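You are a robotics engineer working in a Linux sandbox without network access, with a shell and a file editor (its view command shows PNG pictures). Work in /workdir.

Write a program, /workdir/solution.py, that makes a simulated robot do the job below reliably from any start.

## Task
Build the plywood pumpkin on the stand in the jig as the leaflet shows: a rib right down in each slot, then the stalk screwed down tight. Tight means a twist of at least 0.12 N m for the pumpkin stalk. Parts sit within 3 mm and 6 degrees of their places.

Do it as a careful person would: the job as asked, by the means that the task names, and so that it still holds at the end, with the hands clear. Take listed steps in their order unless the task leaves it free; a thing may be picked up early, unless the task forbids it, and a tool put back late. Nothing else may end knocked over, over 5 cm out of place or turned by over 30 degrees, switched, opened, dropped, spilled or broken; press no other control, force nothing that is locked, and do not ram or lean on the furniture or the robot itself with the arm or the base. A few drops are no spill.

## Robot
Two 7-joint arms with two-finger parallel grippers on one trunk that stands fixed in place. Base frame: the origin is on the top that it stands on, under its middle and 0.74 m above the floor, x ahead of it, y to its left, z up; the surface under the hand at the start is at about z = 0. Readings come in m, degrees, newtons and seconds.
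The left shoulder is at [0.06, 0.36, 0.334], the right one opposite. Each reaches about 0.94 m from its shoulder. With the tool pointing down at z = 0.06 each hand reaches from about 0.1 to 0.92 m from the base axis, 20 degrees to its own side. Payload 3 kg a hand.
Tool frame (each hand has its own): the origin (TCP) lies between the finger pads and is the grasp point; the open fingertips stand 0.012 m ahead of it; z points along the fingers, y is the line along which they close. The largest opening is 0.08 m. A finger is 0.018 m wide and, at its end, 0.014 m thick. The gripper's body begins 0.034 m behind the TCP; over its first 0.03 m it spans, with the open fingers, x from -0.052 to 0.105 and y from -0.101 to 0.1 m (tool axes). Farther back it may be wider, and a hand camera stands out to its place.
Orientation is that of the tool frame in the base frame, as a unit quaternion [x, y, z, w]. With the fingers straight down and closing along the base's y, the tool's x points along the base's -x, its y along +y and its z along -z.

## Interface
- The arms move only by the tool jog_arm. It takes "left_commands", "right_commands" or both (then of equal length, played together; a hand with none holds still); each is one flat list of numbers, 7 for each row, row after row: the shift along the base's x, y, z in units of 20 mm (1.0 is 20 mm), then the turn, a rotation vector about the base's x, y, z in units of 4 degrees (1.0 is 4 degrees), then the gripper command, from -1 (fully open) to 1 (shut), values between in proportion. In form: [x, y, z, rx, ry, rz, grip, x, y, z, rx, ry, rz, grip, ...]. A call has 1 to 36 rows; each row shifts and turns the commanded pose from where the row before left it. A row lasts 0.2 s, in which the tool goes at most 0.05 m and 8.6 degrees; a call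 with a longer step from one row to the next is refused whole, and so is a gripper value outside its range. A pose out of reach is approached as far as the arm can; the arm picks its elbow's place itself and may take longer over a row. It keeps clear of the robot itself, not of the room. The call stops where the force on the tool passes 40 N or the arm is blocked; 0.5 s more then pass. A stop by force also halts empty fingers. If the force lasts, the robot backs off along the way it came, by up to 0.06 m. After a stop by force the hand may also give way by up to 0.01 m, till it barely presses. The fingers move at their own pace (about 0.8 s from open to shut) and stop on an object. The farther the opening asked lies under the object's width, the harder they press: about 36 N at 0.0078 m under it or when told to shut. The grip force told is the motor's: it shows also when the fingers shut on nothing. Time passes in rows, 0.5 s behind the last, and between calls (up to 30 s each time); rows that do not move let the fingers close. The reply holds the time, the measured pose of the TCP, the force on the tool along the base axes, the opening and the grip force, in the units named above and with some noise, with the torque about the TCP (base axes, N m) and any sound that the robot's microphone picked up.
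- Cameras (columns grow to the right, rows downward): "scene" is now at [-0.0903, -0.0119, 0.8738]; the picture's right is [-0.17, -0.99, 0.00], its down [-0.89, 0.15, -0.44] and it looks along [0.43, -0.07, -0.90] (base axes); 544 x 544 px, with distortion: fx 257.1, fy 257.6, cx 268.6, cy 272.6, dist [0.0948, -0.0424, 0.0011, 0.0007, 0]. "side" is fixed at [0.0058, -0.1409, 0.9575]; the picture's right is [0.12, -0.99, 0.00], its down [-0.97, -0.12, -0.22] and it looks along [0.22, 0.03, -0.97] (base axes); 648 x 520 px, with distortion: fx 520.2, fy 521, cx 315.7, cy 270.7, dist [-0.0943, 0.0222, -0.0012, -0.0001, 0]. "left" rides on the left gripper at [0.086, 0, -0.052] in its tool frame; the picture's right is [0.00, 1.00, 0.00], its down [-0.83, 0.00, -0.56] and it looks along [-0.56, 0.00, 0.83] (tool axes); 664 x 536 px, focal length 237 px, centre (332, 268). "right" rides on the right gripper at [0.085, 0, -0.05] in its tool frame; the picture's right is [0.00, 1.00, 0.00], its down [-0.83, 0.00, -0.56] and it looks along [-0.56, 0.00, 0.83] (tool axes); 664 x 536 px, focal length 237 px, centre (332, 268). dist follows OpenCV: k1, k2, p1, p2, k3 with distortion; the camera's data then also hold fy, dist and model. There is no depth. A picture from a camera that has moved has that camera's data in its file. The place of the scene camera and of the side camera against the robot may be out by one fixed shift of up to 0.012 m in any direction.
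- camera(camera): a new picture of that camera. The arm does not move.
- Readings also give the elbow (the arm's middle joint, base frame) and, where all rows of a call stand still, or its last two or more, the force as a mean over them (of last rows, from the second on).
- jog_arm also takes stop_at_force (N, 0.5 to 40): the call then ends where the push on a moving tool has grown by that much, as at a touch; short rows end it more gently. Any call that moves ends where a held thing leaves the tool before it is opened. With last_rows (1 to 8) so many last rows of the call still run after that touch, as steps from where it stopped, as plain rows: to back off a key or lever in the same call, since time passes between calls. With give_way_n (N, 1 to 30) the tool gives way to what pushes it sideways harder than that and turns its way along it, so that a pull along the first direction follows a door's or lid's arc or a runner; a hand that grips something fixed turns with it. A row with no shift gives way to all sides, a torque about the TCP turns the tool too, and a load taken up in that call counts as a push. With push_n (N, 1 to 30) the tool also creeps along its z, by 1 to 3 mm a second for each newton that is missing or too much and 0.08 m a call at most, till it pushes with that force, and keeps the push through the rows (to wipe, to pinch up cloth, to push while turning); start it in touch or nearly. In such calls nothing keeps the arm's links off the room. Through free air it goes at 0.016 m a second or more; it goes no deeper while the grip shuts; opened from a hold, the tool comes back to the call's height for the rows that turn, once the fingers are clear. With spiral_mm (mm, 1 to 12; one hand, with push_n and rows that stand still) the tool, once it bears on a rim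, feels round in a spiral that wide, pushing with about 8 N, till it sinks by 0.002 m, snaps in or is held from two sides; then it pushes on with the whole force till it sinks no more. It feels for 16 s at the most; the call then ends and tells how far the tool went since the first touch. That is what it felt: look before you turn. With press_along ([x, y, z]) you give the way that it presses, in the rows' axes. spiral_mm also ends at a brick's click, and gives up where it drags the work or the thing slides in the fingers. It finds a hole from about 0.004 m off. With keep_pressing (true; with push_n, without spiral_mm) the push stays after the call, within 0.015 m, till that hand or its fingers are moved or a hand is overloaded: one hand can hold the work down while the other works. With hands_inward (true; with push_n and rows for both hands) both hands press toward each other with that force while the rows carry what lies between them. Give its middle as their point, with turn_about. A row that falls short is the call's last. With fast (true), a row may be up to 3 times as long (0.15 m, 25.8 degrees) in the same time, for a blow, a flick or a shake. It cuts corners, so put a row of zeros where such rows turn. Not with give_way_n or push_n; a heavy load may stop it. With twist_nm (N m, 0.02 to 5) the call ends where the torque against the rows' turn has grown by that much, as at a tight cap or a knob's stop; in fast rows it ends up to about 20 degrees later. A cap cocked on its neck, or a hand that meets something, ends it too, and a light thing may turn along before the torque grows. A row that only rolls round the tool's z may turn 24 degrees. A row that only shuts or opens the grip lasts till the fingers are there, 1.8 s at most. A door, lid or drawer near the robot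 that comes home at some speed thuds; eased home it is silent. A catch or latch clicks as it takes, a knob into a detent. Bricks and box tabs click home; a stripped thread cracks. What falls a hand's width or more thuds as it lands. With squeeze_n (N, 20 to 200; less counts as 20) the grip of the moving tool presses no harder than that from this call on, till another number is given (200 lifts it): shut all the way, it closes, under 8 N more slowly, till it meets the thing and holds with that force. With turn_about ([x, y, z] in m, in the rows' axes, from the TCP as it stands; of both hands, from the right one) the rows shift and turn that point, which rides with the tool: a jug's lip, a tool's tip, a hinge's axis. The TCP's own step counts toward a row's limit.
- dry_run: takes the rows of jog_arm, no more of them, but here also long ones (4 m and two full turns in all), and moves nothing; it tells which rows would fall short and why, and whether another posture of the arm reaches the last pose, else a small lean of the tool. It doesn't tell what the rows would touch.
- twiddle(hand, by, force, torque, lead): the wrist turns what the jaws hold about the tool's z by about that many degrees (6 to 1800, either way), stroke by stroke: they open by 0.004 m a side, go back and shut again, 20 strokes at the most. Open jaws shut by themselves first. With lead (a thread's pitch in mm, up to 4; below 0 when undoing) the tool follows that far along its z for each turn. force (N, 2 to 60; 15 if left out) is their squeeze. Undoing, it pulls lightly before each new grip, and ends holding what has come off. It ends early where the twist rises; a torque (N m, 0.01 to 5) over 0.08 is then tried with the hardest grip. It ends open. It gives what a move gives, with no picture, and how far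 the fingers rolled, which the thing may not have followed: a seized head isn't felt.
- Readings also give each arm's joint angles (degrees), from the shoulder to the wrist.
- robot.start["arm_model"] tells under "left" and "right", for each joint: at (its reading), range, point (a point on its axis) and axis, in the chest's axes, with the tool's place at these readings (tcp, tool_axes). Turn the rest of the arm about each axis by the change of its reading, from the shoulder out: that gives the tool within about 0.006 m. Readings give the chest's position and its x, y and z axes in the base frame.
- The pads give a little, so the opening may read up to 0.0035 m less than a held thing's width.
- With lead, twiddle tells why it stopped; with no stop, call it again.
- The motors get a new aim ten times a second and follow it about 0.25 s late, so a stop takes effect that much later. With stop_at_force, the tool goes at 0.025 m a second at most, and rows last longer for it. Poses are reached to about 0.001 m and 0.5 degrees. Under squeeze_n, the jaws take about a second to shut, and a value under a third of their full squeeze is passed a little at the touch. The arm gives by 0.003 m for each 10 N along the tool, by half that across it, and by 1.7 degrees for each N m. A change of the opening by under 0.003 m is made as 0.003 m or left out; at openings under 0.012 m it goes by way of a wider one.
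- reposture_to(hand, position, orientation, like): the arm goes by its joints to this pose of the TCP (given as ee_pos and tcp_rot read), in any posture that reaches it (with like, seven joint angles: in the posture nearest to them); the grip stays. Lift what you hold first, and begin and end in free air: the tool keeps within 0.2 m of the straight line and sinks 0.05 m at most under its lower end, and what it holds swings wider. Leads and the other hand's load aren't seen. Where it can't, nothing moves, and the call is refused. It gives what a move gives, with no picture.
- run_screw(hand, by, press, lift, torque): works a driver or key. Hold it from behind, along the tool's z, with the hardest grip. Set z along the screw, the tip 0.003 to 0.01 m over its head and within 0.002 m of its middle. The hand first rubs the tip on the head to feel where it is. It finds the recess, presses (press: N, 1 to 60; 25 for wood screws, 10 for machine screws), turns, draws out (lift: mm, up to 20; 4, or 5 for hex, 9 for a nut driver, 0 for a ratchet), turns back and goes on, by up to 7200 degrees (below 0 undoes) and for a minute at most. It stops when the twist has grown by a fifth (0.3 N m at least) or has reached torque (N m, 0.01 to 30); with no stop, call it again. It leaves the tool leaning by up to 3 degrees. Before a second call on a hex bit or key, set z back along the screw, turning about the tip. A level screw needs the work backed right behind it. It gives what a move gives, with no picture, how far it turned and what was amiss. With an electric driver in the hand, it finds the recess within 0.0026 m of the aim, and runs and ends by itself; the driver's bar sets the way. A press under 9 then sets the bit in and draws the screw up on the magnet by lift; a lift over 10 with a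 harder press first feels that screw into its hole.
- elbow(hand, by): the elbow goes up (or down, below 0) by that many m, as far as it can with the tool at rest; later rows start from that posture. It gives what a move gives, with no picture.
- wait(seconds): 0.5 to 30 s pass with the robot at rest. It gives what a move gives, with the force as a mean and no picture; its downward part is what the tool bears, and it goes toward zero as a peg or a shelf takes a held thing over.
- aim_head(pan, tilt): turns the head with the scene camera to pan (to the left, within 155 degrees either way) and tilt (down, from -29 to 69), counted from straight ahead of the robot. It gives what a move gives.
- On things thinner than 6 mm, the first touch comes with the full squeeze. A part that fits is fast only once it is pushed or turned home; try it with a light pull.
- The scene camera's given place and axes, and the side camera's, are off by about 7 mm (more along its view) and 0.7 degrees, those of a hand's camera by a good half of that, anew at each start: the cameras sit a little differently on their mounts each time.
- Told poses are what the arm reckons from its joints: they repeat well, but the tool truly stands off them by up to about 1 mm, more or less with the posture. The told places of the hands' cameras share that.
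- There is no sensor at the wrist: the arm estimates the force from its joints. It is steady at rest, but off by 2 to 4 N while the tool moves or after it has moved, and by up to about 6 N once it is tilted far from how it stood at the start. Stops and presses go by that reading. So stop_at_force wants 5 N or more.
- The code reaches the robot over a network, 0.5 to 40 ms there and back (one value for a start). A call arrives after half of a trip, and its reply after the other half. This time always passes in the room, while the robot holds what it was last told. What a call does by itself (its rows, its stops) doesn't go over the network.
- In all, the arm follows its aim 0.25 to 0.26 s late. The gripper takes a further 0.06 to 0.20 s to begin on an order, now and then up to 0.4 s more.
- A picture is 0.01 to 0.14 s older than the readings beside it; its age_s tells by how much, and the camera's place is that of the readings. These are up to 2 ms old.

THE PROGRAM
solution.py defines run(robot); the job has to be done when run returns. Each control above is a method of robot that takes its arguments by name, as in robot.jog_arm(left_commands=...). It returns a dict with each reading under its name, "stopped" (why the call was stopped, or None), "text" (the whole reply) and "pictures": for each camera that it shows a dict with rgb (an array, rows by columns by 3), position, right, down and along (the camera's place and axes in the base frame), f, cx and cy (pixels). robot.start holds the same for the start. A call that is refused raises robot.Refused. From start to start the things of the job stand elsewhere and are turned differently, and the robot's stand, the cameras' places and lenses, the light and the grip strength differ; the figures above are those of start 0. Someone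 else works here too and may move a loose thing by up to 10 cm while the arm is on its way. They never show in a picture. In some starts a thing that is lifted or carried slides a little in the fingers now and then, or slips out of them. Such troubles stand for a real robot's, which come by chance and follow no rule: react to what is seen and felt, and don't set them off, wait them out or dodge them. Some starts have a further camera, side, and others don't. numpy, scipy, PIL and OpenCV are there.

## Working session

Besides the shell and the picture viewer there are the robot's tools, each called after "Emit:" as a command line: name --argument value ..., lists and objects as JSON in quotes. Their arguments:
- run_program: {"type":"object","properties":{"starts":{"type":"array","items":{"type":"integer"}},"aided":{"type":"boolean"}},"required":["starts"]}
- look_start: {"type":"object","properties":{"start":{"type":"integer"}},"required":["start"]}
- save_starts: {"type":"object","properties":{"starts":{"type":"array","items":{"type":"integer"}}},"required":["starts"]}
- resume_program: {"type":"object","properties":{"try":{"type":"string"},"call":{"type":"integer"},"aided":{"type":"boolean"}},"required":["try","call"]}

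Start 0 reads:
t: 0.0
left_ee_pos: [0.4838, 0.0307, 0.2621]
left_tcp_rot: [0.0, 1.0, 0.0, 0.0]
left_contact_force: [0.0, 0.0, 0.0]
left_torque: [0.0, 0.0, 0.0]
left_gripper_width: 0.08
left_grip_force: 0.1
left_joint angles: [33.8, 2.8, 4.1, 126.0, -0.3, 51.2, 38.0]
left_elbow: [0.1381, 0.3011, 0.646]
right_ee_pos: [0.3525, -0.3332, 0.3554]
right_tcp_rot: [0.002, 1.0, 0.0, -0.001]
right_contact_force: [0.0, 0.0, 0.0]
right_torque: [0.0, 0.0, 0.0]
right_gripper_width: 0.08
right_grip_force: 0.1
right_joint angles: [1.1, -49.1, 3.6, 157.1, 2.9, 72.0, 2.7]
right_elbow: [-0.1249, -0.3579, 0.6031]
chest position: [0.0002, 0.0, 0.3341]
chest axes: [[1.0, 0.0, 0.0], [0.0, 1.0, 0.0], [0.0, 0.0, 1.0]]
head pan, tilt: [-9.6, 64.1]
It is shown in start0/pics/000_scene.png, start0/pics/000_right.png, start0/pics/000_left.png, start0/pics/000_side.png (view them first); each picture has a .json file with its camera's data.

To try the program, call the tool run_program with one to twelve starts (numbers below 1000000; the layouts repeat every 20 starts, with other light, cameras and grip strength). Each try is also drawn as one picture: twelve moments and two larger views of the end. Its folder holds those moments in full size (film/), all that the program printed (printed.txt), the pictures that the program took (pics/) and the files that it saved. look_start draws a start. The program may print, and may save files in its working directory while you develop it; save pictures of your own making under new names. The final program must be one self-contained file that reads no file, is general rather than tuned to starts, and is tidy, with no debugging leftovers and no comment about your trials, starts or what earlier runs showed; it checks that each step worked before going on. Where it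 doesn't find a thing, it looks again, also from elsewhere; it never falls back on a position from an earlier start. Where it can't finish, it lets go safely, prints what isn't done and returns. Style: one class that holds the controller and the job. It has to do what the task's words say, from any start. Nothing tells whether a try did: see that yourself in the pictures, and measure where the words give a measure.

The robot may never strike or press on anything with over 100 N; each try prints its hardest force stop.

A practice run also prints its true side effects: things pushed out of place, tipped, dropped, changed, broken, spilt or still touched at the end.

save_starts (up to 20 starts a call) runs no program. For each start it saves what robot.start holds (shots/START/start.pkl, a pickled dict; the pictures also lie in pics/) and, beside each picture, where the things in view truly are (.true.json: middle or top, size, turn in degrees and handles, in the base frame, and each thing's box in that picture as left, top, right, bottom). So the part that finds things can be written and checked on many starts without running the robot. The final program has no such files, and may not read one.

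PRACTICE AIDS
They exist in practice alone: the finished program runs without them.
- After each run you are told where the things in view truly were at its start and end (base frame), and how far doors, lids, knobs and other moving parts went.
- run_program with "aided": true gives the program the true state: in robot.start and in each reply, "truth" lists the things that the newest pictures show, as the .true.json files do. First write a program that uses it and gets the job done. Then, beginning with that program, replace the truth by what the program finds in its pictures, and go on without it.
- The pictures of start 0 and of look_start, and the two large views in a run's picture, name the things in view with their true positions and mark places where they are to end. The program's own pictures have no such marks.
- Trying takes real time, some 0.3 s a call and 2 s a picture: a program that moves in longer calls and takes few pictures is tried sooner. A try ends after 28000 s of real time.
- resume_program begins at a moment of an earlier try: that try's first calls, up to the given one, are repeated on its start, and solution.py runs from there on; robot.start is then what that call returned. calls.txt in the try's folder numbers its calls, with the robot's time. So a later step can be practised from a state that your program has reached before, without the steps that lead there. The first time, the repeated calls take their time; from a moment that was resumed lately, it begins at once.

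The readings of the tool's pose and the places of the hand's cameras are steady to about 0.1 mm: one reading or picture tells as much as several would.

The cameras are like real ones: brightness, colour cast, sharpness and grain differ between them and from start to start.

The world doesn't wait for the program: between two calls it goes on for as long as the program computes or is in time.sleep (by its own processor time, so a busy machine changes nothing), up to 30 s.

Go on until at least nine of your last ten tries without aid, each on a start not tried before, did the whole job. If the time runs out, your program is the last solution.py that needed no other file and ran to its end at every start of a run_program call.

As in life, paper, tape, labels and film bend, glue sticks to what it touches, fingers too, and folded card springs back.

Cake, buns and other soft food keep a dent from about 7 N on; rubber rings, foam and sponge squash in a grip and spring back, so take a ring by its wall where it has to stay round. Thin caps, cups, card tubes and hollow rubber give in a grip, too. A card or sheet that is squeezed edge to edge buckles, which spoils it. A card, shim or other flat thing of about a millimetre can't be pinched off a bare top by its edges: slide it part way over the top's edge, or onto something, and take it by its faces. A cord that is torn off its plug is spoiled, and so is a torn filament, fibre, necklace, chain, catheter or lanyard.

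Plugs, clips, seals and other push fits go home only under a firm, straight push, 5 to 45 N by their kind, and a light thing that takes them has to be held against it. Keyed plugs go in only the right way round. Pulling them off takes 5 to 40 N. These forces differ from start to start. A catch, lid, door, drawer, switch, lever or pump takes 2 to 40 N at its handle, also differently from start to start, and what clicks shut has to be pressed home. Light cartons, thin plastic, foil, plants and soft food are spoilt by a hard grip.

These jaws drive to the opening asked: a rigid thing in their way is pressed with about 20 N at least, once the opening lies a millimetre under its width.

```bash
cd /workdir; ls -laR . | head -60; cat start0/pics/*.json | head -200; nproc; free -g; python3 -V
```

```text
.:
total 16
drwxr-xr-x  4 agent agent 4096 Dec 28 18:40 .
drwxr-xr-x 22 root  root  4096 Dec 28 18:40 ..
drwxr-xr-x  2 agent agent 4096 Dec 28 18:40 pics
drwxr-xr-x  3 agent agent 4096 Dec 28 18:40 start0

./pics:
total 8
drwxr-xr-x 2 agent agent 4096 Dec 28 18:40 .
drwxr-xr-x 4 agent agent 4096 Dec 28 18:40 ..

./start0:
total 12
drwxr-xr-x 3 agent agent 4096 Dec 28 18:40 .
drwxr-xr-x 4 agent agent 4096 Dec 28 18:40 ..
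drwxr-xr-x 2 agent agent 4096 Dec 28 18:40 pics

./start0/pics:
total 1752
drwxr-xr-x 2 agent agent   4096 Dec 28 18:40 .
drwxr-xr-x 3 agent agent   4096 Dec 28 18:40 ..
-rw-r--r-- 1 agent agent    195 Jan  1  1970 000_left.json
-rw-r--r-- 1 agent agent 473525 Jan  1  1970 000_left.png
-rw-r--r-- 1 agent agent    195 Jan  1  1970 000_right.json
-rw-r--r-- 1 agent agent 459459 Jan  1  1970 000_right.png
-rw-r--r-- 1 agent agent    279 Jan  1  1970 000_scene.json
-rw-r--r-- 1 agent agent 415021 Jan  1  1970 000_scene.png
-rw-r--r-- 1 agent agent    279 Jan  1  1970 000_side.json
-rw-r--r-- 1 agent agent 409999 Jan  1  1970 000_side.png
{"position": [0.3983, 0.0312, 0.3138], "right": [0.0012, 1.0, -0.0008], "down": [0.8265, -0.0005, 0.563], "along": [0.563, -0.0014, -0.8265], "f": 237.0, "cx": 332.0, "cy": 268.0, "age_s": 0.035}{"position": [0.2679, -0.3324, 0.4052], "right": [0.0038, 1.0, -0.0008], "down": [0.8271, -0.0026, 0.562], "along": [0.562, -0.0028, -0.8271], "f": 237.0, "cx": 332.0, "cy": 268.0, "age_s": 0.05}{"position": [-0.0903, -0.0119, 0.8738], "right": [-0.1671, -0.9859, 0.0], "down": [-0.8867, 0.1503, -0.4373], "along": [0.4312, -0.0731, -0.8993], "f": 257.1, "cx": 268.6, "cy": 272.6, "fy": 257.6, "dist": [0.0948, -0.0424, 0.0011, 0.0007, 0], "model": "radial", "age_s": 0.022}{"position": [0.0058, -0.1409, 0.9575], "right": [0.1226, -0.9925, 0.0], "down": [-0.9676, -0.1196, -0.2226], "along": [0.2209, 0.0273, -0.9749], "f": 520.2, "cx": 315.7, "cy": 270.7, "fy": 521.0, "dist": [-0.0943, 0.0222, -0.0012, -0.0001, 0], "model": "radial", "age_s": 0.046}2
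               total        used        free      shared  buff/cache   available
Mem:               3           0           3           0           0           3
Swap:              0           0           0
Python 3.13.15
```

View /workdir/start0/pics/000_scene.png

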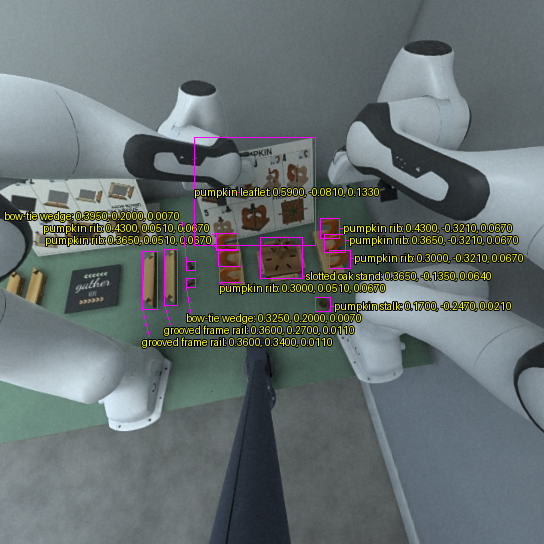

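View /workdir/start0/pics/000_side.png

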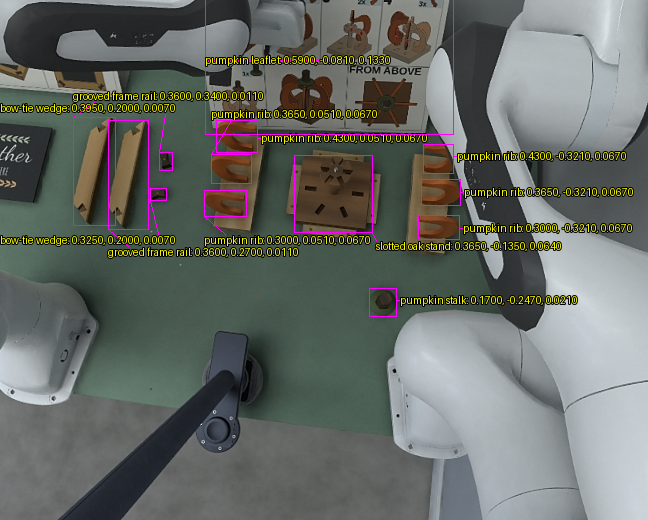

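View /workdir/start0/pics/000_left.png

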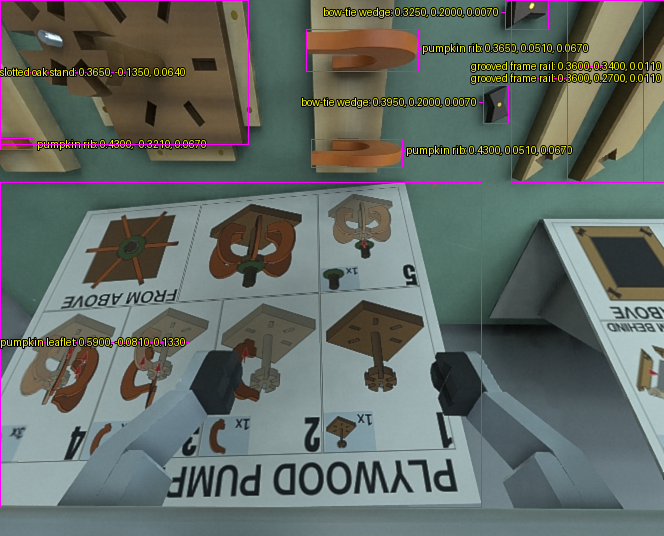

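View /workdir/start0/pics/000_right.png

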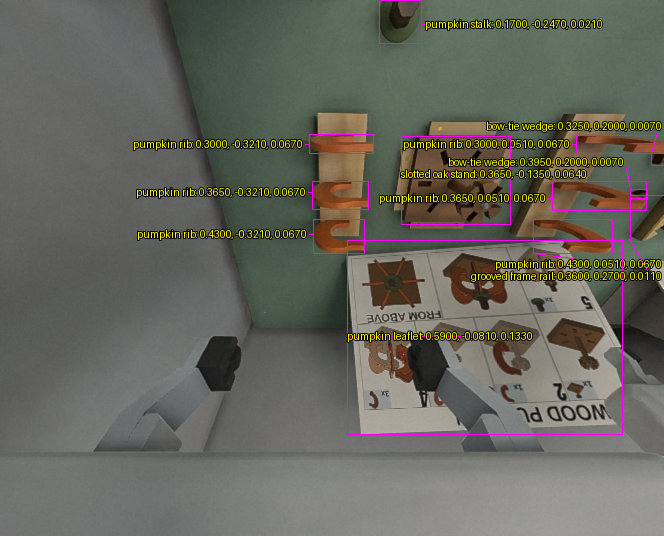

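Emit:
save_starts --starts '[0,1,2,3,4,5,6,7,8,9,10,11,12,13,14,15,16,17,18,19]'

```text
shots/0: start.pkl, pics/000_scene.true.json, pics/000_right.true.json, pics/000_left.true.json, pics/000_side.true.json
shots/1: start.pkl, pics/000_scene.true.json, pics/000_right.true.json, pics/000_left.true.json, pics/000_side.true.json
shots/2: start.pkl, pics/000_scene.true.json, pics/000_right.true.json, pics/000_left.true.json, pics/000_side.true.json
shots/3: start.pkl, pics/000_scene.true.json, pics/000_right.true.json, pics/000_left.true.json, pics/000_side.true.json
shots/4: start.pkl, pics/000_scene.true.json, pics/000_right.true.json, pics/000_left.true.json, pics/000_side.true.json
shots/5: start.pkl, pics/000_scene.true.json, pics/000_right.true.json, pics/000_left.true.json, pics/000_side.true.json
shots/6: start.pkl, pics/000_scene.true.json, pics/000_right.true.json, pics/000_left.true.json, pics/000_side.true.json
shots/7: start.pkl, pics/000_scene.true.json, pics/000_right.true.json, pics/000_left.true.json, pics/000_side.true.json
shots/8: start.pkl, pics/000_scene.true.json, pics/000_right.true.json, pics/000_left.true.json, pics/000_side.true.json
shots/9: start.pkl, pics/000_scene.true.json, pics/000_right.true.json, pics/000_left.true.json, pics/000_side.true.json
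shots/10: start.pkl, pics/000_scene.true.json, pics/000_right.true.json, pics/000_left.true.json, pics/000_side.true.json
shots/11: start.pkl, pics/000_scene.true.json, pics/000_right.true.json, pics/000_left.true.json, pics/000_side.true.json
shots/12: start.pkl, pics/000_scene.true.json, pics/000_right.true.json, pics/000_left.true.json, pics/000_side.true.json
shots/13: start.pkl, pics/000_scene.true.json, pics/000_right.true.json, pics/000_left.true.json, pics/000_side.true.json
shots/14: start.pkl, pics/000_scene.true.json, pics/000_right.true.json, pics/000_left.true.json, pics/000_side.true.json
shots/15: start.pkl, pics/000_scene.true.json, pics/000_right.true.json, pics/000_left.true.json, pics/000_side.true.json
shots/16: start.pkl, pics/000_scene.true.json, pics/000_right.true.json, pics/000_left.true.json, pics/000_side.true.json
shots/17: start.pkl, pics/000_scene.true.json, pics/000_right.true.json, pics/000_left.true.json, pics/000_side.true.json
shots/18: start.pkl, pics/000_scene.true.json, pics/000_right.true.json, pics/000_left.true.json, pics/000_side.true.json
shots/19: start.pkl, pics/000_scene.true.json, pics/000_right.true.json, pics/000_left.true.json, pics/000_side.true.json
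```

```bash
cd /workdir; ls -R shots/0 shots/1; cat shots/0/pics/000_scene.true.json; echo; python3 -c "
import pickle
s=pickle.load(open('shots/0/start.pkl','rb'))
for k,v in s.items():
    if k=='pictures':
        for c,p in v.items(): print(c,{a:(b.shape if a=='rgb' else b) for a,b in p.items()})
    else: print(k,':',v)
"; pip list 2>/dev/null
```

```text
shots/0:
pics
start.pkl

shots/0/pics:
000_left.json
000_left.png
000_left.true.json
000_right.json
000_right.png
000_right.true.json
000_scene.json
000_scene.png
000_scene.true.json
000_side.json
000_side.png
000_side.true.json

shots/1:
pics
start.pkl

shots/1/pics:
000_left.json
000_left.png
000_left.true.json
000_right.json
000_right.png
000_right.true.json
000_scene.json
000_scene.png
000_scene.true.json
000_side.json
000_side.png
000_side.true.json
{"time_s": 0.0, "things": [{"name": "pumpkin rib", "centre": [0.3, 0.051, 0.067], "size": [0.076, 0.008, 0.116], "yaw": 90.0, "tilt": 0, "foot_top_z": [0.009, 0.125], "box": [219, 266, 241, 282]}, {"name": "pumpkin rib", "centre": [0.365, 0.051, 0.067], "size": [0.076, 0.008, 0.116], "yaw": 90.0, "tilt": 0, "foot_top_z": [0.009, 0.125], "box": [218, 249, 239, 266]}, {"name": "pumpkin rib", "centre": [0.43, 0.051, 0.067], "size": [0.076, 0.008, 0.116], "yaw": 90.0, "tilt": 0, "foot_top_z": [0.009, 0.125], "box": [216, 233, 237, 250]}, {"name": "pumpkin rib", "centre": [0.3, -0.321, 0.067], "size": [0.076, 0.008, 0.116], "yaw": -90.0, "tilt": 0, "foot_top_z": [0.009, 0.125], "box": [329, 250, 350, 268]}, {"name": "pumpkin rib", "centre": [0.365, -0.321, 0.067], "size": [0.076, 0.008, 0.116], "yaw": -90.0, "tilt": 0, "foot_top_z": [0.009, 0.125], "box": [324, 234, 345, 252]}, {"name": "pumpkin rib", "centre": [0.43, -0.321, 0.067], "size": [0.076, 0.008, 0.116], "yaw":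 -90.0, "tilt": 0, "foot_top_z": [0.009, 0.125], "box": [320, 218, 339, 238]}, {"name": "pumpkin stalk", "centre": [0.17, -0.247, 0.021], "size": [0.05, 0.05, 0.042], "yaw": -78.0, "tilt": 0, "foot_top_z": [0.0, 0.042], "box": [315, 297, 330, 311]}, {"name": "pumpkin leaflet", "centre": [0.59, -0.081, 0.133], "size": [0.42, 0.193, 0.265], "yaw": -85.0, "tilt": 0, "foot_top_z": [0.0, 0.265], "box": [194, 137, 315, 245]}, {"name": "slotted oak stand", "centre": [0.365, -0.135, 0.064], "size": [0.132, 0.132, 0.127], "yaw": -90.0, "tilt": 0, "foot_top_z": [0.0, 0.127], "box": [260, 237, 302, 278]}, {"name": "bow-tie wedge", "centre": [0.395, 0.2, 0.007], "size": [0.033, 0.033, 0.014], "yaw": -20.0, "tilt": 0, "foot_top_z": [0.0, 0.014], "box": [186, 261, 195, 270]}, {"name": "bow-tie wedge", "centre": [0.325, 0.2, 0.007], "size": [0.033, 0.033, 0.014], "yaw": -120.0, "tilt": 0, "foot_top_z": [0.0, 0.014], "box": [186, 278, 195, 287]}, {"name": "grooved frame rail", "centre": [0.36, 0.27, 0.011], "size": [0.22, 0.036, 0.022], "yaw": 0.0, "tilt": 0, "foot_top_z": [0.0, 0.022], "box": [164, 249, 177, 305]}, {"name": "grooved frame rail", "centre": [0.36, 0.34, 0.011], "size": [0.22, 0.036, 0.022], "yaw": 0.0, "tilt": 0, "foot_top_z": [0.0, 0.022], "box": [142, 251, 157, 309]}]}
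stopped : None
text : t: 0.0
left_ee_pos: [0.4838, 0.0307, 0.2621]
left_tcp_rot: [0.0, 1.0, 0.0, 0.0]
left_contact_force: [0.0, 0.0, 0.0]
left_torque: [0.0, 0.0, 0.0]
left_gripper_width: 0.08
left_grip_force: 0.1
left_joint angles: [33.8, 2.8, 4.1, 126.0, -0.3, 51.2, 38.0]
left_elbow: [0.1381, 0.3011, 0.646]
right_ee_pos: [0.3525, -0.3332, 0.3554]
right_tcp_rot: [0.002, 1.0, 0.0, -0.001]
right_contact_force: [0.0, 0.0, 0.0]
right_torque: [0.0, 0.0, 0.0]
right_gripper_width: 0.08
right_grip_force: 0.1
right_joint angles: [1.1, -49.1, 3.6, 157.1, 2.9, 72.0, 2.7]
right_elbow: [-0.1249, -0.3579, 0.6031]
chest position: [0.0002, 0.0, 0.3341]
chest axes: [[1.0, 0.0, 0.0], [0.0, 1.0, 0.0], [0.0, 0.0, 1.0]]
head pan, tilt: [-9.6, 64.1]
t : 0.0
left_ee_pos : [0.4838, 0.0307, 0.2621]
left_tcp_rot : [0.0, 1.0, 0.0, 0.0]
left_contact_force : [0.0, 0.0, 0.0]
left_torque : [0.0, 0.0, 0.0]
left_gripper_width : 0.08
left_grip_force : 0.1
left_joint angles : [33.8, 2.8, 4.1, 126.0, -0.3, 51.2, 38.0]
left_elbow : [0.1381, 0.3011, 0.646]
right_ee_pos : [0.3525, -0.3332, 0.3554]
right_tcp_rot : [0.002, 1.0, 0.0, -0.001]
right_contact_force : [0.0, 0.0, 0.0]
right_torque : [0.0, 0.0, 0.0]
right_gripper_width : 0.08
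right_grip_force : 0.1
right_joint angles : [1.1, -49.1, 3.6, 157.1, 2.9, 72.0, 2.7]
right_elbow : [-0.1249, -0.3579, 0.6031]
chest position : [0.0002, 0.0, 0.3341]
chest axes : [[1.0, 0.0, 0.0], [0.0, 1.0, 0.0], [0.0, 0.0, 1.0]]
head pan, tilt : [-9.6, 64.1]
scene {'position': array([-0.0903, -0.0119,  0.8738]), 'right': array([-0.1671, -0.9859,  0.    ]), 'down': array([-0.8867,  0.1503, -0.4373]), 'along': array([ 0.4312, -0.0731, -0.8993]), 'f': 257.1, 'cx': 268.6, 'cy': 272.6, 'fy': 257.6, 'dist': array([ 0.0948, -0.0424,  0.0011,  0.0007,  0.    ]), 'model': 'radial', 'age_s': 0.022, 'rgb': (544, 544, 3)}
right {'position': array([ 0.2679, -0.3324,  0.4052]), 'right': array([ 3.8e-03,  1.0e+00, -8.0e-04]), 'down': array([ 0.8271, -0.0026,  0.562 ]), 'along': array([ 0.562 , -0.0028, -0.8271]), 'f': 237.0, 'cx': 332.0, 'cy': 268.0, 'age_s': 0.05, 'rgb': (536, 664, 3)}
left {'position': array([0.3983, 0.0312, 0.3138]), 'right': array([ 1.2e-03,  1.0e+00, -8.0e-04]), 'down': array([ 8.265e-01, -5.000e-04,  5.630e-01]), 'along': array([ 0.563 , -0.0014, -0.8265]), 'f': 237.0, 'cx': 332.0, 'cy': 268.0, 'age_s': 0.035, 'rgb': (536, 664, 3)}
side {'position': array([ 0.0058, -0.1409,  0.9575]), 'right': array([ 0.1226, -0.9925,  0.    ]), 'down': array([-0.9676, -0.1196, -0.2226]), 'along': array([ 0.2209,  0.0273, -0.9749]), 'f': 520.2, 'cx': 315.7, 'cy': 270.7, 'fy': 521.0, 'dist': array([-0.0943,  0.0222, -0.0012, -0.0001,  0.    ]), 'model': 'radial', 'age_s': 0.046, 'rgb': (520, 648, 3)}
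arm_model : {'left': {'at': [33.77, 2.79, 4.1, 126.02, -0.25, 51.21, 37.98], 'range': [[-164.0, 164.0], [-99.0, 99.0], [-164.0, 164.0], [6.0, 174.0], [-164.0, 164.0], [-33.0, 179.0], [-209.0, 119.0]], 'point': [[0.06, 0.36, 0.0], [0.06, 0.36, 0.0], [0.0728, 0.3515, 0.3157], [0.1378, 0.3009, 0.3117], [0.4145, 0.0849, 0.1354], [0.4145, 0.0849, 0.1354], [0.4838, 0.0307, 0.0283]], 'axis': [[0.0, 0.0, -1.0], [0.5559, 0.8313, 0.0], [-0.0404, 0.027, -0.9988], [0.6139, 0.7894, -0.0035], [-0.6139, 0.4802, 0.6266], [0.6161, 0.7877, 0.0], [0.0001, -0.0001, 1.0]], 'slides': [False, False, False, False, False, False, False], 'tcp': [0.4838, 0.0307, -0.0717], 'tool_axes': [[-1.0, 0.0008, 0.0001], [0.0008, 1.0, 0.0001], [-0.0001, 0.0001, -1.0]]}, 'right': {'at': [1.05, -49.13, 3.57, 157.14, 2.85, 72.04, 2.68], 'range': [[-164.0, 164.0], [-99.0, 99.0], [-164.0, 164.0], [6.0, 174.0], [-164.0, 164.0], [-33.0, 179.0], [-209.0, 119.0]], 'point': [[0.06, -0.36, 0.0], [0.06, -0.36, 0.0], [-0.1789, -0.3644, 0.2068], [-0.1252, -0.3583, 0.2691], [0.2649, -0.3371, 0.2285], [0.2649, -0.3371, 0.2285], [0.3527, -0.3332, 0.1213]], 'axis': [[0.0, 0.0, 1.0], [-0.0184, 0.9998, 0.0], [-0.7561, -0.0139, 0.6543], [-0.0591, 0.9971, -0.0471], [0.9499, 0.0417, -0.3098], [-0.0438, 0.999, 0.0002], [-0.0014, 0.0001, -1.0]], 'slides': [False, False, False, False, False, False, False], 'tcp': [0.3525, -0.3332, 0.0213], 'tool_axes': [[-1.0, 0.003, 0.0014], [0.003, 1.0, 0.0001], [-0.0014, 0.0001, -1.0]]}}
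```

```bash
cd /workdir; cat > /tmp/a.py <<'E'
import pickle,json,glob
for i in range(20):
    s=pickle.load(open(f'shots/{i}/start.pkl','rb'))
    th={}
    for f in glob.glob(f'shots/{i}/pics/*.true.json'):
        for t in json.load(open(f))['things']:
            th[(t['name'],tuple(t['centre']))]=t
    print('==',i,list(s['pictures']),s['left_ee_pos'],s['right_ee_pos'],s['head pan, tilt'] if 'head pan, tilt' in s else '', s['chest position'],s['pictures']['scene']['position'],s['pictures']['scene']['f'],s['pictures']['scene']['rgb'].shape,s['pictures']['left']['f'],s['pictures']['left']['rgb'].shape)
    for k in sorted(th):
        t=th[k]
        print('   ',t['name'],t['centre'],t['size'],t['yaw'],t['tilt'])
E
python3 /tmp/a.py; python3 -c "import cv2,scipy,numpy;print(cv2.__version__,scipy.__version__,numpy.__version__)"
```

```text
== 0 ['scene', 'right', 'left', 'side'] [0.4838, 0.0307, 0.2621] [0.3525, -0.3332, 0.3554] [-9.6, 64.1] [0.0002, 0.0, 0.3341] [-0.0903 -0.0119  0.8738] 257.1 (544, 544, 3) 237.0 (536, 664, 3)
    bow-tie wedge [0.325, 0.2, 0.007] [0.033, 0.033, 0.014] -120.0 0
    bow-tie wedge [0.395, 0.2, 0.007] [0.033, 0.033, 0.014] -20.0 0
    grooved frame rail [0.36, 0.27, 0.011] [0.22, 0.036, 0.022] 0.0 0
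    grooved frame rail [0.36, 0.34, 0.011] [0.22, 0.036, 0.022] 0.0 0
    pumpkin leaflet [0.59, -0.081, 0.133] [0.42, 0.193, 0.265] -85.0 0
    pumpkin rib [0.3, -0.321, 0.067] [0.076, 0.008, 0.116] -90.0 0
    pumpkin rib [0.3, 0.051, 0.067] [0.076, 0.008, 0.116] 90.0 0
    pumpkin rib [0.365, -0.321, 0.067] [0.076, 0.008, 0.116] -90.0 0
    pumpkin rib [0.365, 0.051, 0.067] [0.076, 0.008, 0.116] 90.0 0
    pumpkin rib [0.43, -0.321, 0.067] [0.076, 0.008, 0.116] -90.0 0
    pumpkin rib [0.43, 0.051, 0.067] [0.076, 0.008, 0.116] 90.0 0
    pumpkin stalk [0.17, -0.247, 0.021] [0.05, 0.05, 0.042] -78.0 0
    slotted oak stand [0.365, -0.135, 0.064] [0.132, 0.132, 0.127] -90.0 0
== 1 ['scene', 'right', 'left', 'side'] [0.5579, 0.045, 0.2724] [0.4952, -0.3487, 0.3359] [-24.5, 57.1] [0.0001, 0.0001, 0.3339] [-0.0864 -0.0335  0.8832] 252.2 (544, 544, 3) 237.0 (536, 664, 3)
    bow-tie wedge [0.325, 0.2, 0.007] [0.033, 0.033, 0.014] -120.0 0
    bow-tie wedge [0.395, 0.2, 0.007] [0.033, 0.033, 0.014] -20.0 0
    grooved frame rail [0.36, 0.27, 0.011] [0.22, 0.036, 0.022] 0.0 0
    grooved frame rail [0.36, 0.34, 0.011] [0.22, 0.036, 0.022] 0.0 0
    pumpkin leaflet [0.615, -0.135, 0.133] [0.42, 0.193, 0.265] -90.0 0
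    pumpkin rib [0.3, -0.321, 0.067] [0.076, 0.008, 0.116] -90.0 0
    pumpkin rib [0.3, 0.051, 0.067] [0.076, 0.008, 0.116] 90.0 0
    pumpkin rib [0.365, -0.321, 0.067] [0.076, 0.008, 0.116] -90.0 0
    pumpkin rib [0.365, 0.051, 0.067] [0.076, 0.008, 0.116] 90.0 0
    pumpkin rib [0.43, -0.321, 0.067] [0.076, 0.008, 0.116] -90.0 0
    pumpkin rib [0.43, 0.051, 0.067] [0.076, 0.008, 0.116] 90.0 0
    pumpkin stalk [0.187, -0.118, 0.021] [0.05, 0.05, 0.042] -105.0 0
    slotted oak stand [0.365, -0.135, 0.064] [0.132, 0.132, 0.127] -90.0 0
== 2 ['scene', 'right', 'left', 'side'] [0.604, -0.0113, 0.3242] [0.421, -0.4188, 0.3526] [-10.2, 64.2] [-0.0001, -0.0001, 0.3341] [-0.0907 -0.0124  0.8737] 277.7 (544, 544, 3) 237.0 (536, 664, 3)
    bow-tie wedge [0.395, 0.2, 0.007] [0.033, 0.033, 0.014] -20.0 0
    pumpkin leaflet [0.589, -0.212, 0.133] [0.42, 0.193, 0.265] -86.0 0
    pumpkin rib [0.3, -0.321, 0.067] [0.076, 0.008, 0.116] -90.0 0
    pumpkin rib [0.3, 0.051, 0.067] [0.076, 0.008, 0.116] 90.0 0
    pumpkin rib [0.365, -0.321, 0.067] [0.076, 0.008, 0.116] -90.0 0
    pumpkin rib [0.365, 0.051, 0.067] [0.076, 0.008, 0.116] 90.0 0
    pumpkin rib [0.43, -0.321, 0.067] [0.076, 0.008, 0.116] -90.0 0
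    pumpkin rib [0.43, 0.051, 0.067] [0.076, 0.008, 0.116] 90.0 0
    pumpkin stalk [0.176, -0.257, 0.021] [0.05, 0.05, 0.042] -142.0 0
    slotted oak stand [0.365, -0.135, 0.064] [0.132, 0.132, 0.127] -90.0 0
== 3 ['scene', 'right', 'left', 'side'] [0.608, 0.115, 0.3004] [0.5123, -0.416, 0.2665] [-17.3, 64.2] [0.0001, -0.0, 0.3341] [-0.0928 -0.0209  0.8736] 265.7 (544, 544, 3) 237.0 (536, 664, 3)
    bow-tie wedge [0.325, 0.2, 0.007] [0.033, 0.033, 0.014] -120.0 0
    bow-tie wedge [0.395, 0.2, 0.007] [0.033, 0.033, 0.014] -20.0 0
    grooved frame rail [0.36, 0.27, 0.011] [0.22, 0.036, 0.022] 0.0 0
    grooved frame rail [0.36, 0.34, 0.011] [0.22, 0.036, 0.022] 0.0 0
    pumpkin leaflet [0.59, -0.116, 0.133] [0.42, 0.193, 0.265] -85.0 0
    pumpkin rib [0.3, -0.321, 0.067] [0.076, 0.008, 0.116] -90.0 0
    pumpkin rib [0.3, 0.051, 0.067] [0.076, 0.008, 0.116] 90.0 0
    pumpkin rib [0.365, -0.321, 0.067] [0.076, 0.008, 0.116] -90.0 0
    pumpkin rib [0.365, 0.051, 0.067] [0.076, 0.008, 0.116] 90.0 0
    pumpkin rib [0.43, -0.321, 0.067] [0.076, 0.008, 0.116] -90.0 0
    pumpkin rib [0.43, 0.051, 0.067] [0.076, 0.008, 0.116] 90.0 0
    pumpkin stalk [0.126, -0.123, 0.021] [0.05, 0.05, 0.042] 130.0 0
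    slotted oak stand [0.365, -0.135, 0.064] [0.132, 0.132, 0.127] -90.0 0
== 4 ['scene', 'right', 'left', 'side'] [0.6707, 0.0051, 0.2536] [0.4857, -0.3975, 0.3094] [-12.3, 63.0] [-0.0, 0.0001, 0.3338] [-0.0894 -0.0154  0.8751] 249.9 (544, 544, 3) 237.0 (536, 664, 3)
    bow-tie wedge [0.395, 0.2, 0.007] [0.033, 0.033, 0.014] -20.0 0
    pumpkin leaflet [0.571, -0.176, 0.133] [0.42, 0.193, 0.265] -90.0 0
    pumpkin rib [0.3, -0.321, 0.067] [0.076, 0.008, 0.116] -90.0 0
    pumpkin rib [0.3, 0.051, 0.067] [0.076, 0.008, 0.116] 90.0 0
    pumpkin rib [0.365, -0.321, 0.067] [0.076, 0.008, 0.116] -90.0 0
    pumpkin rib [0.365, 0.051, 0.067] [0.076, 0.008, 0.116] 90.0 0
    pumpkin rib [0.43, -0.321, 0.067] [0.076, 0.008, 0.116] -90.0 0
    pumpkin rib [0.43, 0.051, 0.067] [0.076, 0.008, 0.116] 90.0 0
    pumpkin stalk [0.185, -0.217, 0.021] [0.05, 0.05, 0.042] -120.0 0
    slotted oak stand [0.365, -0.135, 0.064] [0.132, 0.132, 0.127] -90.0 0
== 5 ['scene', 'right', 'left', 'side'] [0.6761, 0.0145, 0.2686] [0.3799, -0.4109, 0.2721] [-18.0, 67.1] [-0.0, 0.0001, 0.334] [-0.0972 -0.0204  0.8703] 278.0 (544, 544, 3) 237.0 (536, 664, 3)
    bow-tie wedge [0.395, 0.2, 0.007] [0.033, 0.033, 0.014] -20.0 0
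    pumpkin leaflet [0.584, -0.048, 0.133] [0.42, 0.193, 0.265] -83.0 0
    pumpkin rib [0.3, -0.321, 0.067] [0.076, 0.008, 0.116] -90.0 0
    pumpkin rib [0.3, 0.051, 0.067] [0.076, 0.008, 0.116] 90.0 0
    pumpkin rib [0.365, -0.321, 0.067] [0.076, 0.008, 0.116] -90.0 0
    pumpkin rib [0.365, 0.051, 0.067] [0.076, 0.008, 0.116] 90.0 0
    pumpkin rib [0.43, -0.321, 0.067] [0.076, 0.008, 0.116] -90.0 0
    pumpkin rib [0.43, 0.051, 0.067] [0.076, 0.008, 0.116] 90.0 0
    pumpkin stalk [0.19, -0.218, 0.021] [0.05, 0.05, 0.042] 80.0 0
    slotted oak stand [0.365, -0.135, 0.064] [0.132, 0.132, 0.127] -90.0 0
== 6 ['scene', 'right', 'left', 'side'] [0.5509, 0.0979, 0.2512] [0.4419, -0.3344, 0.2495] [-13.4, 65.6] [-0.0001, -0.0001, 0.3339] [-0.0936 -0.0158  0.872 ] 271.5 (544, 544, 3) 237.0 (536, 664, 3)
    bow-tie wedge [0.325, 0.2, 0.007] [0.033, 0.033, 0.014] -120.0 0
    bow-tie wedge [0.395, 0.2, 0.007] [0.033, 0.033, 0.014] -20.0 0
    grooved frame rail [0.36, 0.27, 0.011] [0.22, 0.036, 0.022] 0.0 0
    grooved frame rail [0.36, 0.34, 0.011] [0.22, 0.036, 0.022] 0.0 0
    pumpkin leaflet [0.606, -0.033, 0.133] [0.42, 0.193, 0.265] -92.0 0
    pumpkin rib [0.3, -0.321, 0.067] [0.076, 0.008, 0.116] -90.0 0
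    pumpkin rib [0.3, 0.051, 0.067] [0.076, 0.008, 0.116] 90.0 0
    pumpkin rib [0.365, -0.321, 0.067] [0.076, 0.008, 0.116] -90.0 0
    pumpkin rib [0.365, 0.051, 0.067] [0.076, 0.008, 0.116] 90.0 0
    pumpkin rib [0.43, -0.321, 0.067] [0.076, 0.008, 0.116] -90.0 0
    pumpkin rib [0.43, 0.051, 0.067] [0.076, 0.008, 0.116] 90.0 0
    pumpkin stalk [0.17, -0.118, 0.021] [0.05, 0.05, 0.042] 160.0 0
    slotted oak stand [0.365, -0.135, 0.064] [0.132, 0.132, 0.127] -90.0 0
== 7 ['scene', 'right', 'left', 'side'] [0.6698, 0.0487, 0.2597] [0.5223, -0.4222, 0.2511] [-21.2, 54.0] [-0.0002, -0.0001, 0.3341] [-0.0807 -0.0307  0.8876] 262.3 (544, 544, 3) 237.0 (536, 664, 3)
    bow-tie wedge [0.395, 0.2, 0.007] [0.033, 0.033, 0.014] -20.0 0
    pumpkin leaflet [0.587, -0.122, 0.133] [0.42, 0.193, 0.265] -95.0 0
    pumpkin rib [0.3, -0.321, 0.067] [0.076, 0.008, 0.116] -90.0 0
    pumpkin rib [0.3, 0.051, 0.067] [0.076, 0.008, 0.116] 90.0 0
    pumpkin rib [0.365, -0.321, 0.067] [0.076, 0.008, 0.116] -90.0 0
    pumpkin rib [0.365, 0.051, 0.067] [0.076, 0.008, 0.116] 90.0 0
    pumpkin rib [0.43, -0.321, 0.067] [0.076, 0.008, 0.116] -90.0 0
    pumpkin rib [0.43, 0.051, 0.067] [0.076, 0.008, 0.116] 90.0 0
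    pumpkin stalk [0.169, -0.174, 0.021] [0.05, 0.05, 0.042] -92.0 0
    slotted oak stand [0.365, -0.135, 0.064] [0.132, 0.132, 0.127] -90.0 0
== 8 ['scene', 'right', 'left', 'side'] [0.6082, 0.0275, 0.2825] [0.4, -0.3912, 0.2612] [-14.3, 67.0] [-0.0, -0.0001, 0.3341] [-0.096  -0.0163  0.8703] 267.1 (544, 544, 3) 237.0 (536, 664, 3)
    bow-tie wedge [0.345, 0.2, 0.007] [0.033, 0.033, 0.014] -20.0 0
    pumpkin leaflet [0.542, -0.126, 0.133] [0.42, 0.193, 0.265] -86.0 0
    pumpkin rib [0.25, -0.321, 0.067] [0.076, 0.008, 0.116] -90.0 0
    pumpkin rib [0.25, 0.051, 0.067] [0.076, 0.008, 0.116] 90.0 0
    pumpkin rib [0.315, -0.321, 0.067] [0.076, 0.008, 0.116] -90.0 0
    pumpkin rib [0.315, 0.051, 0.067] [0.076, 0.008, 0.116] 90.0 0
    pumpkin rib [0.38, -0.321, 0.067] [0.076, 0.008, 0.116] -90.0 0
    pumpkin rib [0.38, 0.051, 0.067] [0.076, 0.008, 0.116] 90.0 0
    pumpkin stalk [0.067, -0.179, 0.021] [0.05, 0.05, 0.042] 42.0 0
    slotted oak stand [0.315, -0.135, 0.064] [0.132, 0.132, 0.127] -90.0 0
== 9 ['scene', 'right', 'left', 'side'] [0.5259, 0.0037, 0.3397] [0.4101, -0.4067, 0.3528] [-20.1, 62.9] [0.0, -0.0001, 0.334] [-0.092  -0.0249  0.8753] 265.5 (544, 544, 3) 237.0 (536, 664, 3)
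    bow-tie wedge [0.325, 0.2, 0.007] [0.033, 0.033, 0.014] -120.0 0
    bow-tie wedge [0.395, 0.2, 0.007] [0.033, 0.033, 0.014] -20.0 0
    pumpkin leaflet [0.569, -0.096, 0.133] [0.42, 0.193, 0.265] -88.0 0
    pumpkin rib [0.3, -0.321, 0.067] [0.076, 0.008, 0.116] -90.0 0
    pumpkin rib [0.3, 0.051, 0.067] [0.076, 0.008, 0.116] 90.0 0
    pumpkin rib [0.365, -0.321, 0.067] [0.076, 0.008, 0.116] -90.0 0
    pumpkin rib [0.365, 0.051, 0.067] [0.076, 0.008, 0.116] 90.0 0
    pumpkin rib [0.43, -0.321, 0.067] [0.076, 0.008, 0.116] -90.0 0
    pumpkin rib [0.43, 0.051, 0.067] [0.076, 0.008, 0.116] 90.0 0
    pumpkin stalk [0.173, -0.221, 0.021] [0.05, 0.05, 0.042] 138.0 0
    slotted oak stand [0.365, -0.135, 0.064] [0.132, 0.132, 0.127] -90.0 0
== 10 ['scene', 'right', 'left', 'side'] [0.6628, 0.0307, 0.2823] [0.4213, -0.3657, 0.3445] [-15.6, 63.1] [0.0002, 0.0001, 0.334] [-0.0906 -0.0193  0.875 ] 248.8 (544, 544, 3) 237.0 (536, 664, 3)
    bow-tie wedge [0.395, 0.2, 0.007] [0.033, 0.033, 0.014] -20.0 0
    pumpkin leaflet [0.598, -0.212, 0.133] [0.42, 0.193, 0.265] -97.0 0
    pumpkin rib [0.3, -0.321, 0.067] [0.076, 0.008, 0.116] -90.0 0
    pumpkin rib [0.3, 0.051, 0.067] [0.076, 0.008, 0.116] 90.0 0
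    pumpkin rib [0.365, -0.321, 0.067] [0.076, 0.008, 0.116] -90.0 0
    pumpkin rib [0.365, 0.051, 0.067] [0.076, 0.008, 0.116] 90.0 0
    pumpkin rib [0.43, -0.321, 0.067] [0.076, 0.008, 0.116] -90.0 0
    pumpkin rib [0.43, 0.051, 0.067] [0.076, 0.008, 0.116] 90.0 0
    pumpkin stalk [0.239, -0.207, 0.021] [0.05, 0.05, 0.042] 163.0 0
    slotted oak stand [0.365, -0.135, 0.064] [0.132, 0.132, 0.127] -90.0 0
== 11 ['scene', 'right', 'left', 'side'] [0.606, 0.0714, 0.2845] [0.4977, -0.4379, 0.3114] [-15.9, 58.4] [0.0, -0.0, 0.3341] [-0.0841 -0.0216  0.8812] 255.5 (544, 544, 3) 237.0 (536, 664, 3)
    bow-tie wedge [0.325, 0.2, 0.007] [0.033, 0.033, 0.014] -120.0 0
    bow-tie wedge [0.395, 0.2, 0.007] [0.033, 0.033, 0.014] -20.0 0
    grooved frame rail [0.36, 0.27, 0.011] [0.22, 0.036, 0.022] 0.0 0
    pumpkin leaflet [0.587, -0.071, 0.133] [0.42, 0.193, 0.265] -85.0 0
    pumpkin rib [0.3, -0.321, 0.067] [0.076, 0.008, 0.116] -90.0 0
    pumpkin rib [0.3, 0.051, 0.067] [0.076, 0.008, 0.116] 90.0 0
    pumpkin rib [0.365, -0.321, 0.067] [0.076, 0.008, 0.116] -90.0 0
    pumpkin rib [0.365, 0.051, 0.067] [0.076, 0.008, 0.116] 90.0 0
    pumpkin rib [0.43, -0.321, 0.067] [0.076, 0.008, 0.116] -90.0 0
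    pumpkin rib [0.43, 0.051, 0.067] [0.076, 0.008, 0.116] 90.0 0
    pumpkin stalk [0.141, -0.166, 0.021] [0.05, 0.05, 0.042] 18.0 0
    slotted oak stand [0.365, -0.135, 0.064] [0.132, 0.132, 0.127] -90.0 0
== 12 ['scene', 'right', 'left', 'side'] [0.6948, 0.0487, 0.2903] [0.4033, -0.3373, 0.3138] [-8.8, 64.3] [-0.0001, 0.0003, 0.3342] [-0.0905 -0.0108  0.8736] 248.4 (544, 544, 3) 237.0 (536, 664, 3)
    bow-tie wedge [0.395, 0.2, 0.007] [0.033, 0.033, 0.014] -20.0 0
    pumpkin leaflet [0.594, -0.03, 0.133] [0.42, 0.193, 0.265] -87.0 0
    pumpkin rib [0.3, -0.321, 0.067] [0.076, 0.008, 0.116] -90.0 0
    pumpkin rib [0.3, 0.051, 0.067] [0.076, 0.008, 0.116] 90.0 0
    pumpkin rib [0.365, -0.321, 0.067] [0.076, 0.008, 0.116] -90.0 0
    pumpkin rib [0.365, 0.051, 0.067] [0.076, 0.008, 0.116] 90.0 0
    pumpkin rib [0.43, -0.321, 0.067] [0.076, 0.008, 0.116] -90.0 0
    pumpkin rib [0.43, 0.051, 0.067] [0.076, 0.008, 0.116] 90.0 0
    pumpkin stalk [0.181, -0.117, 0.021] [0.05, 0.05, 0.042] 103.0 0
    slotted oak stand [0.365, -0.135, 0.064] [0.132, 0.132, 0.127] -90.0 0
== 13 ['scene', 'right', 'left', 'side'] [0.6057, -0.0387, 0.2714] [0.4018, -0.38, 0.3388] [-15.1, 63.9] [0.0002, 0.0, 0.334] [-0.0915 -0.0185  0.8741] 250.3 (544, 544, 3) 237.0 (536, 664, 3)
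    bow-tie wedge [0.345, 0.2, 0.007] [0.033, 0.033, 0.014] -20.0 0
    pumpkin leaflet [0.526, -0.142, 0.133] [0.42, 0.193, 0.265] -93.0 0
    pumpkin rib [0.25, -0.321, 0.067] [0.076, 0.008, 0.116] -90.0 0
    pumpkin rib [0.25, 0.051, 0.067] [0.076, 0.008, 0.116] 90.0 0
    pumpkin rib [0.315, -0.321, 0.067] [0.076, 0.008, 0.116] -90.0 0
    pumpkin rib [0.315, 0.051, 0.067] [0.076, 0.008, 0.116] 90.0 0
    pumpkin rib [0.38, -0.321, 0.067] [0.076, 0.008, 0.116] -90.0 0
    pumpkin rib [0.38, 0.051, 0.067] [0.076, 0.008, 0.116] 90.0 0
    pumpkin stalk [0.163, -0.212, 0.021] [0.05, 0.05, 0.042] 121.0 0
    slotted oak stand [0.315, -0.135, 0.064] [0.132, 0.132, 0.127] -90.0 0
== 14 ['scene', 'right', 'left', 'side'] [0.5885, 0.0716, 0.3379] [0.3747, -0.4165, 0.2978] [-19.4, 60.3] [0.0002, -0.0001, 0.3339] [-0.0881 -0.0254  0.8787] 257.3 (544, 544, 3) 237.0 (536, 664, 3)
    bow-tie wedge [0.325, 0.2, 0.007] [0.033, 0.033, 0.014] -120.0 0
    bow-tie wedge [0.395, 0.2, 0.007] [0.033, 0.033, 0.014] -20.0 0
    grooved frame rail [0.36, 0.27, 0.011] [0.22, 0.036, 0.022] 0.0 0
    pumpkin leaflet [0.583, -0.149, 0.133] [0.42, 0.193, 0.265] -97.0 0
    pumpkin rib [0.3, -0.321, 0.067] [0.076, 0.008, 0.116] -90.0 0
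    pumpkin rib [0.3, 0.051, 0.067] [0.076, 0.008, 0.116] 90.0 0
    pumpkin rib [0.365, -0.321, 0.067] [0.076, 0.008, 0.116] -90.0 0
    pumpkin rib [0.365, 0.051, 0.067] [0.076, 0.008, 0.116] 90.0 0
    pumpkin rib [0.43, -0.321, 0.067] [0.076, 0.008, 0.116] -90.0 0
    pumpkin rib [0.43, 0.051, 0.067] [0.076, 0.008, 0.116] 90.0 0
    pumpkin stalk [0.229, -0.311, 0.021] [0.05, 0.05, 0.042] 127.0 0
    slotted oak stand [0.365, -0.135, 0.064] [0.132, 0.132, 0.127] -90.0 0
== 15 ['scene', 'right', 'left', 'side'] [0.5552, 0.0009, 0.3419] [0.5234, -0.382, 0.3465] [-13.6, 60.5] [0.0002, -0.0001, 0.3339] [-0.0861 -0.0179  0.8784] 253.4 (544, 544, 3) 237.0 (536, 664, 3)
    bow-tie wedge [0.395, 0.2, 0.007] [0.033, 0.033, 0.014] -20.0 0
    pumpkin leaflet [0.595, -0.029, 0.133] [0.42, 0.193, 0.265] -95.0 0
    pumpkin rib [0.3, -0.321, 0.067] [0.076, 0.008, 0.116] -90.0 0
    pumpkin rib [0.3, 0.051, 0.067] [0.076, 0.008, 0.116] 90.0 0
    pumpkin rib [0.365, -0.321, 0.067] [0.076, 0.008, 0.116] -90.0 0
    pumpkin rib [0.365, 0.051, 0.067] [0.076, 0.008, 0.116] 90.0 0
    pumpkin rib [0.43, -0.321, 0.067] [0.076, 0.008, 0.116] -90.0 0
    pumpkin rib [0.43, 0.051, 0.067] [0.076, 0.008, 0.116] 90.0 0
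    pumpkin stalk [0.142, -0.16, 0.021] [0.05, 0.05, 0.042] -35.0 0
    slotted oak stand [0.365, -0.135, 0.064] [0.132, 0.132, 0.127] -90.0 0
== 16 ['scene', 'right', 'left', 'side'] [0.5311, 0.0854, 0.3044] [0.4614, -0.3455, 0.3193] [-16.0, 58.8] [-0.0001, 0.0001, 0.3339] [-0.0845 -0.0216  0.8807] 266.6 (544, 544, 3) 237.0 (536, 664, 3)
    bow-tie wedge [0.325, 0.2, 0.007] [0.033, 0.033, 0.014] -120.0 0
    bow-tie wedge [0.395, 0.2, 0.007] [0.033, 0.033, 0.014] -20.0 0
    grooved frame rail [0.36, 0.27, 0.011] [0.22, 0.036, 0.022] 0.0 0
    grooved frame rail [0.36, 0.34, 0.011] [0.22, 0.036, 0.022] 0.0 0
    pumpkin leaflet [0.584, -0.225, 0.133] [0.42, 0.193, 0.265] -100.0 0
    pumpkin rib [0.3, -0.321, 0.067] [0.076, 0.008, 0.116] -90.0 0
    pumpkin rib [0.3, 0.051, 0.067] [0.076, 0.008, 0.116] 90.0 0
    pumpkin rib [0.365, -0.321, 0.067] [0.076, 0.008, 0.116] -90.0 0
    pumpkin rib [0.365, 0.051, 0.067] [0.076, 0.008, 0.116] 90.0 0
    pumpkin rib [0.43, -0.321, 0.067] [0.076, 0.008, 0.116] -90.0 0
    pumpkin rib [0.43, 0.051, 0.067] [0.076, 0.008, 0.116] 90.0 0
    pumpkin stalk [0.229, -0.23, 0.021] [0.05, 0.05, 0.042] -105.0 0
    slotted oak stand [0.365, -0.135, 0.064] [0.132, 0.132, 0.127] -90.0 0
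== 17 ['scene', 'right', 'left', 'side'] [0.5698, 0.0923, 0.2763] [0.5456, -0.4259, 0.2666] [-19.1, 62.5] [0.0001, -0.0, 0.334] [-0.091  -0.024   0.8759] 278.1 (544, 544, 3) 237.0 (536, 664, 3)
    bow-tie wedge [0.325, 0.2, 0.007] [0.033, 0.033, 0.014] -120.0 0
    bow-tie wedge [0.395, 0.2, 0.007] [0.033, 0.033, 0.014] -20.0 0
    grooved frame rail [0.36, 0.27, 0.011] [0.22, 0.036, 0.022] 0.0 0
    grooved frame rail [0.36, 0.34, 0.011] [0.22, 0.036, 0.022] 0.0 0
    pumpkin leaflet [0.596, -0.058, 0.133] [0.42, 0.193, 0.265] -88.0 0
    pumpkin rib [0.3, -0.321, 0.067] [0.076, 0.008, 0.116] -90.0 0
    pumpkin rib [0.3, 0.051, 0.067] [0.076, 0.008, 0.116] 90.0 0
    pumpkin rib [0.365, -0.321, 0.067] [0.076, 0.008, 0.116] -90.0 0
    pumpkin rib [0.365, 0.051, 0.067] [0.076, 0.008, 0.116] 90.0 0
    pumpkin rib [0.43, -0.321, 0.067] [0.076, 0.008, 0.116] -90.0 0
    pumpkin rib [0.43, 0.051, 0.067] [0.076, 0.008, 0.116] 90.0 0
    pumpkin stalk [0.15, -0.217, 0.021] [0.05, 0.05, 0.042] 124.0 0
    slotted oak stand [0.365, -0.135, 0.064] [0.132, 0.132, 0.127] -90.0 0
== 18 ['scene', 'right', 'left', 'side'] [0.602, 0.074, 0.283] [0.4715, -0.3962, 0.3456] [-12.2, 58.6] [0.0001, -0.0001, 0.334] [-0.083  -0.0166  0.8811] 258.7 (544, 544, 3) 237.0 (536, 664, 3)
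    bow-tie wedge [0.325, 0.2, 0.007] [0.033, 0.033, 0.014] -120.0 0
    bow-tie wedge [0.395, 0.2, 0.007] [0.033, 0.033, 0.014] -20.0 0
    grooved frame rail [0.36, 0.27, 0.011] [0.22, 0.036, 0.022] 0.0 0
    pumpkin leaflet [0.572, -0.111, 0.133] [0.42, 0.193, 0.265] -94.0 0
    pumpkin rib [0.3, -0.321, 0.067] [0.076, 0.008, 0.116] -90.0 0
    pumpkin rib [0.3, 0.051, 0.067] [0.076, 0.008, 0.116] 90.0 0
    pumpkin rib [0.365, -0.321, 0.067] [0.076, 0.008, 0.116] -90.0 0
    pumpkin rib [0.365, 0.051, 0.067] [0.076, 0.008, 0.116] 90.0 0
    pumpkin rib [0.43, -0.321, 0.067] [0.076, 0.008, 0.116] -90.0 0
    pumpkin rib [0.43, 0.051, 0.067] [0.076, 0.008, 0.116] 90.0 0
    pumpkin stalk [0.181, -0.259, 0.021] [0.05, 0.05, 0.042] 111.0 0
    slotted oak stand [0.365, -0.135, 0.064] [0.132, 0.132, 0.127] -90.0 0
== 19 ['scene', 'right', 'left', 'side'] [0.5212, 0.0007, 0.2763] [0.3198, -0.46, 0.3125] [-12.5, 66.7] [-0.0, 0.0, 0.3341] [-0.0951 -0.0143  0.8707] 250.0 (544, 544, 3) 237.0 (536, 664, 3)
    bow-tie wedge [0.325, 0.15, 0.007] [0.033, 0.033, 0.014] -120.0 0
    bow-tie wedge [0.395, 0.15, 0.007] [0.033, 0.033, 0.014] -20.0 0
    grooved frame rail [0.36, 0.22, 0.011] [0.22, 0.036, 0.022] 0.0 0
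    grooved frame rail [0.36, 0.29, 0.011] [0.22, 0.036, 0.022] 0.0 0
    pumpkin leaflet [0.585, -0.246, 0.133] [0.42, 0.193, 0.265] -82.0 0
    pumpkin rib [0.3, -0.371, 0.067] [0.076, 0.008, 0.116] -90.0 0
    pumpkin rib [0.3, 0.001, 0.067] [0.076, 0.008, 0.116] 90.0 0
    pumpkin rib [0.365, -0.371, 0.067] [0.076, 0.008, 0.116] -90.0 0
    pumpkin rib [0.365, 0.001, 0.067] [0.076, 0.008, 0.116] 90.0 0
    pumpkin rib [0.43, -0.371, 0.067] [0.076, 0.008, 0.116] -90.0 0
    pumpkin rib [0.43, 0.001, 0.067] [0.076, 0.008, 0.116] 90.0 0
    pumpkin stalk [0.136, -0.257, 0.021] [0.05, 0.05, 0.042] 167.0 0
    slotted oak stand [0.365, -0.185, 0.064] [0.132, 0.132, 0.127] -90.0 0
4.12.0 1.16.1 2.3.5
```

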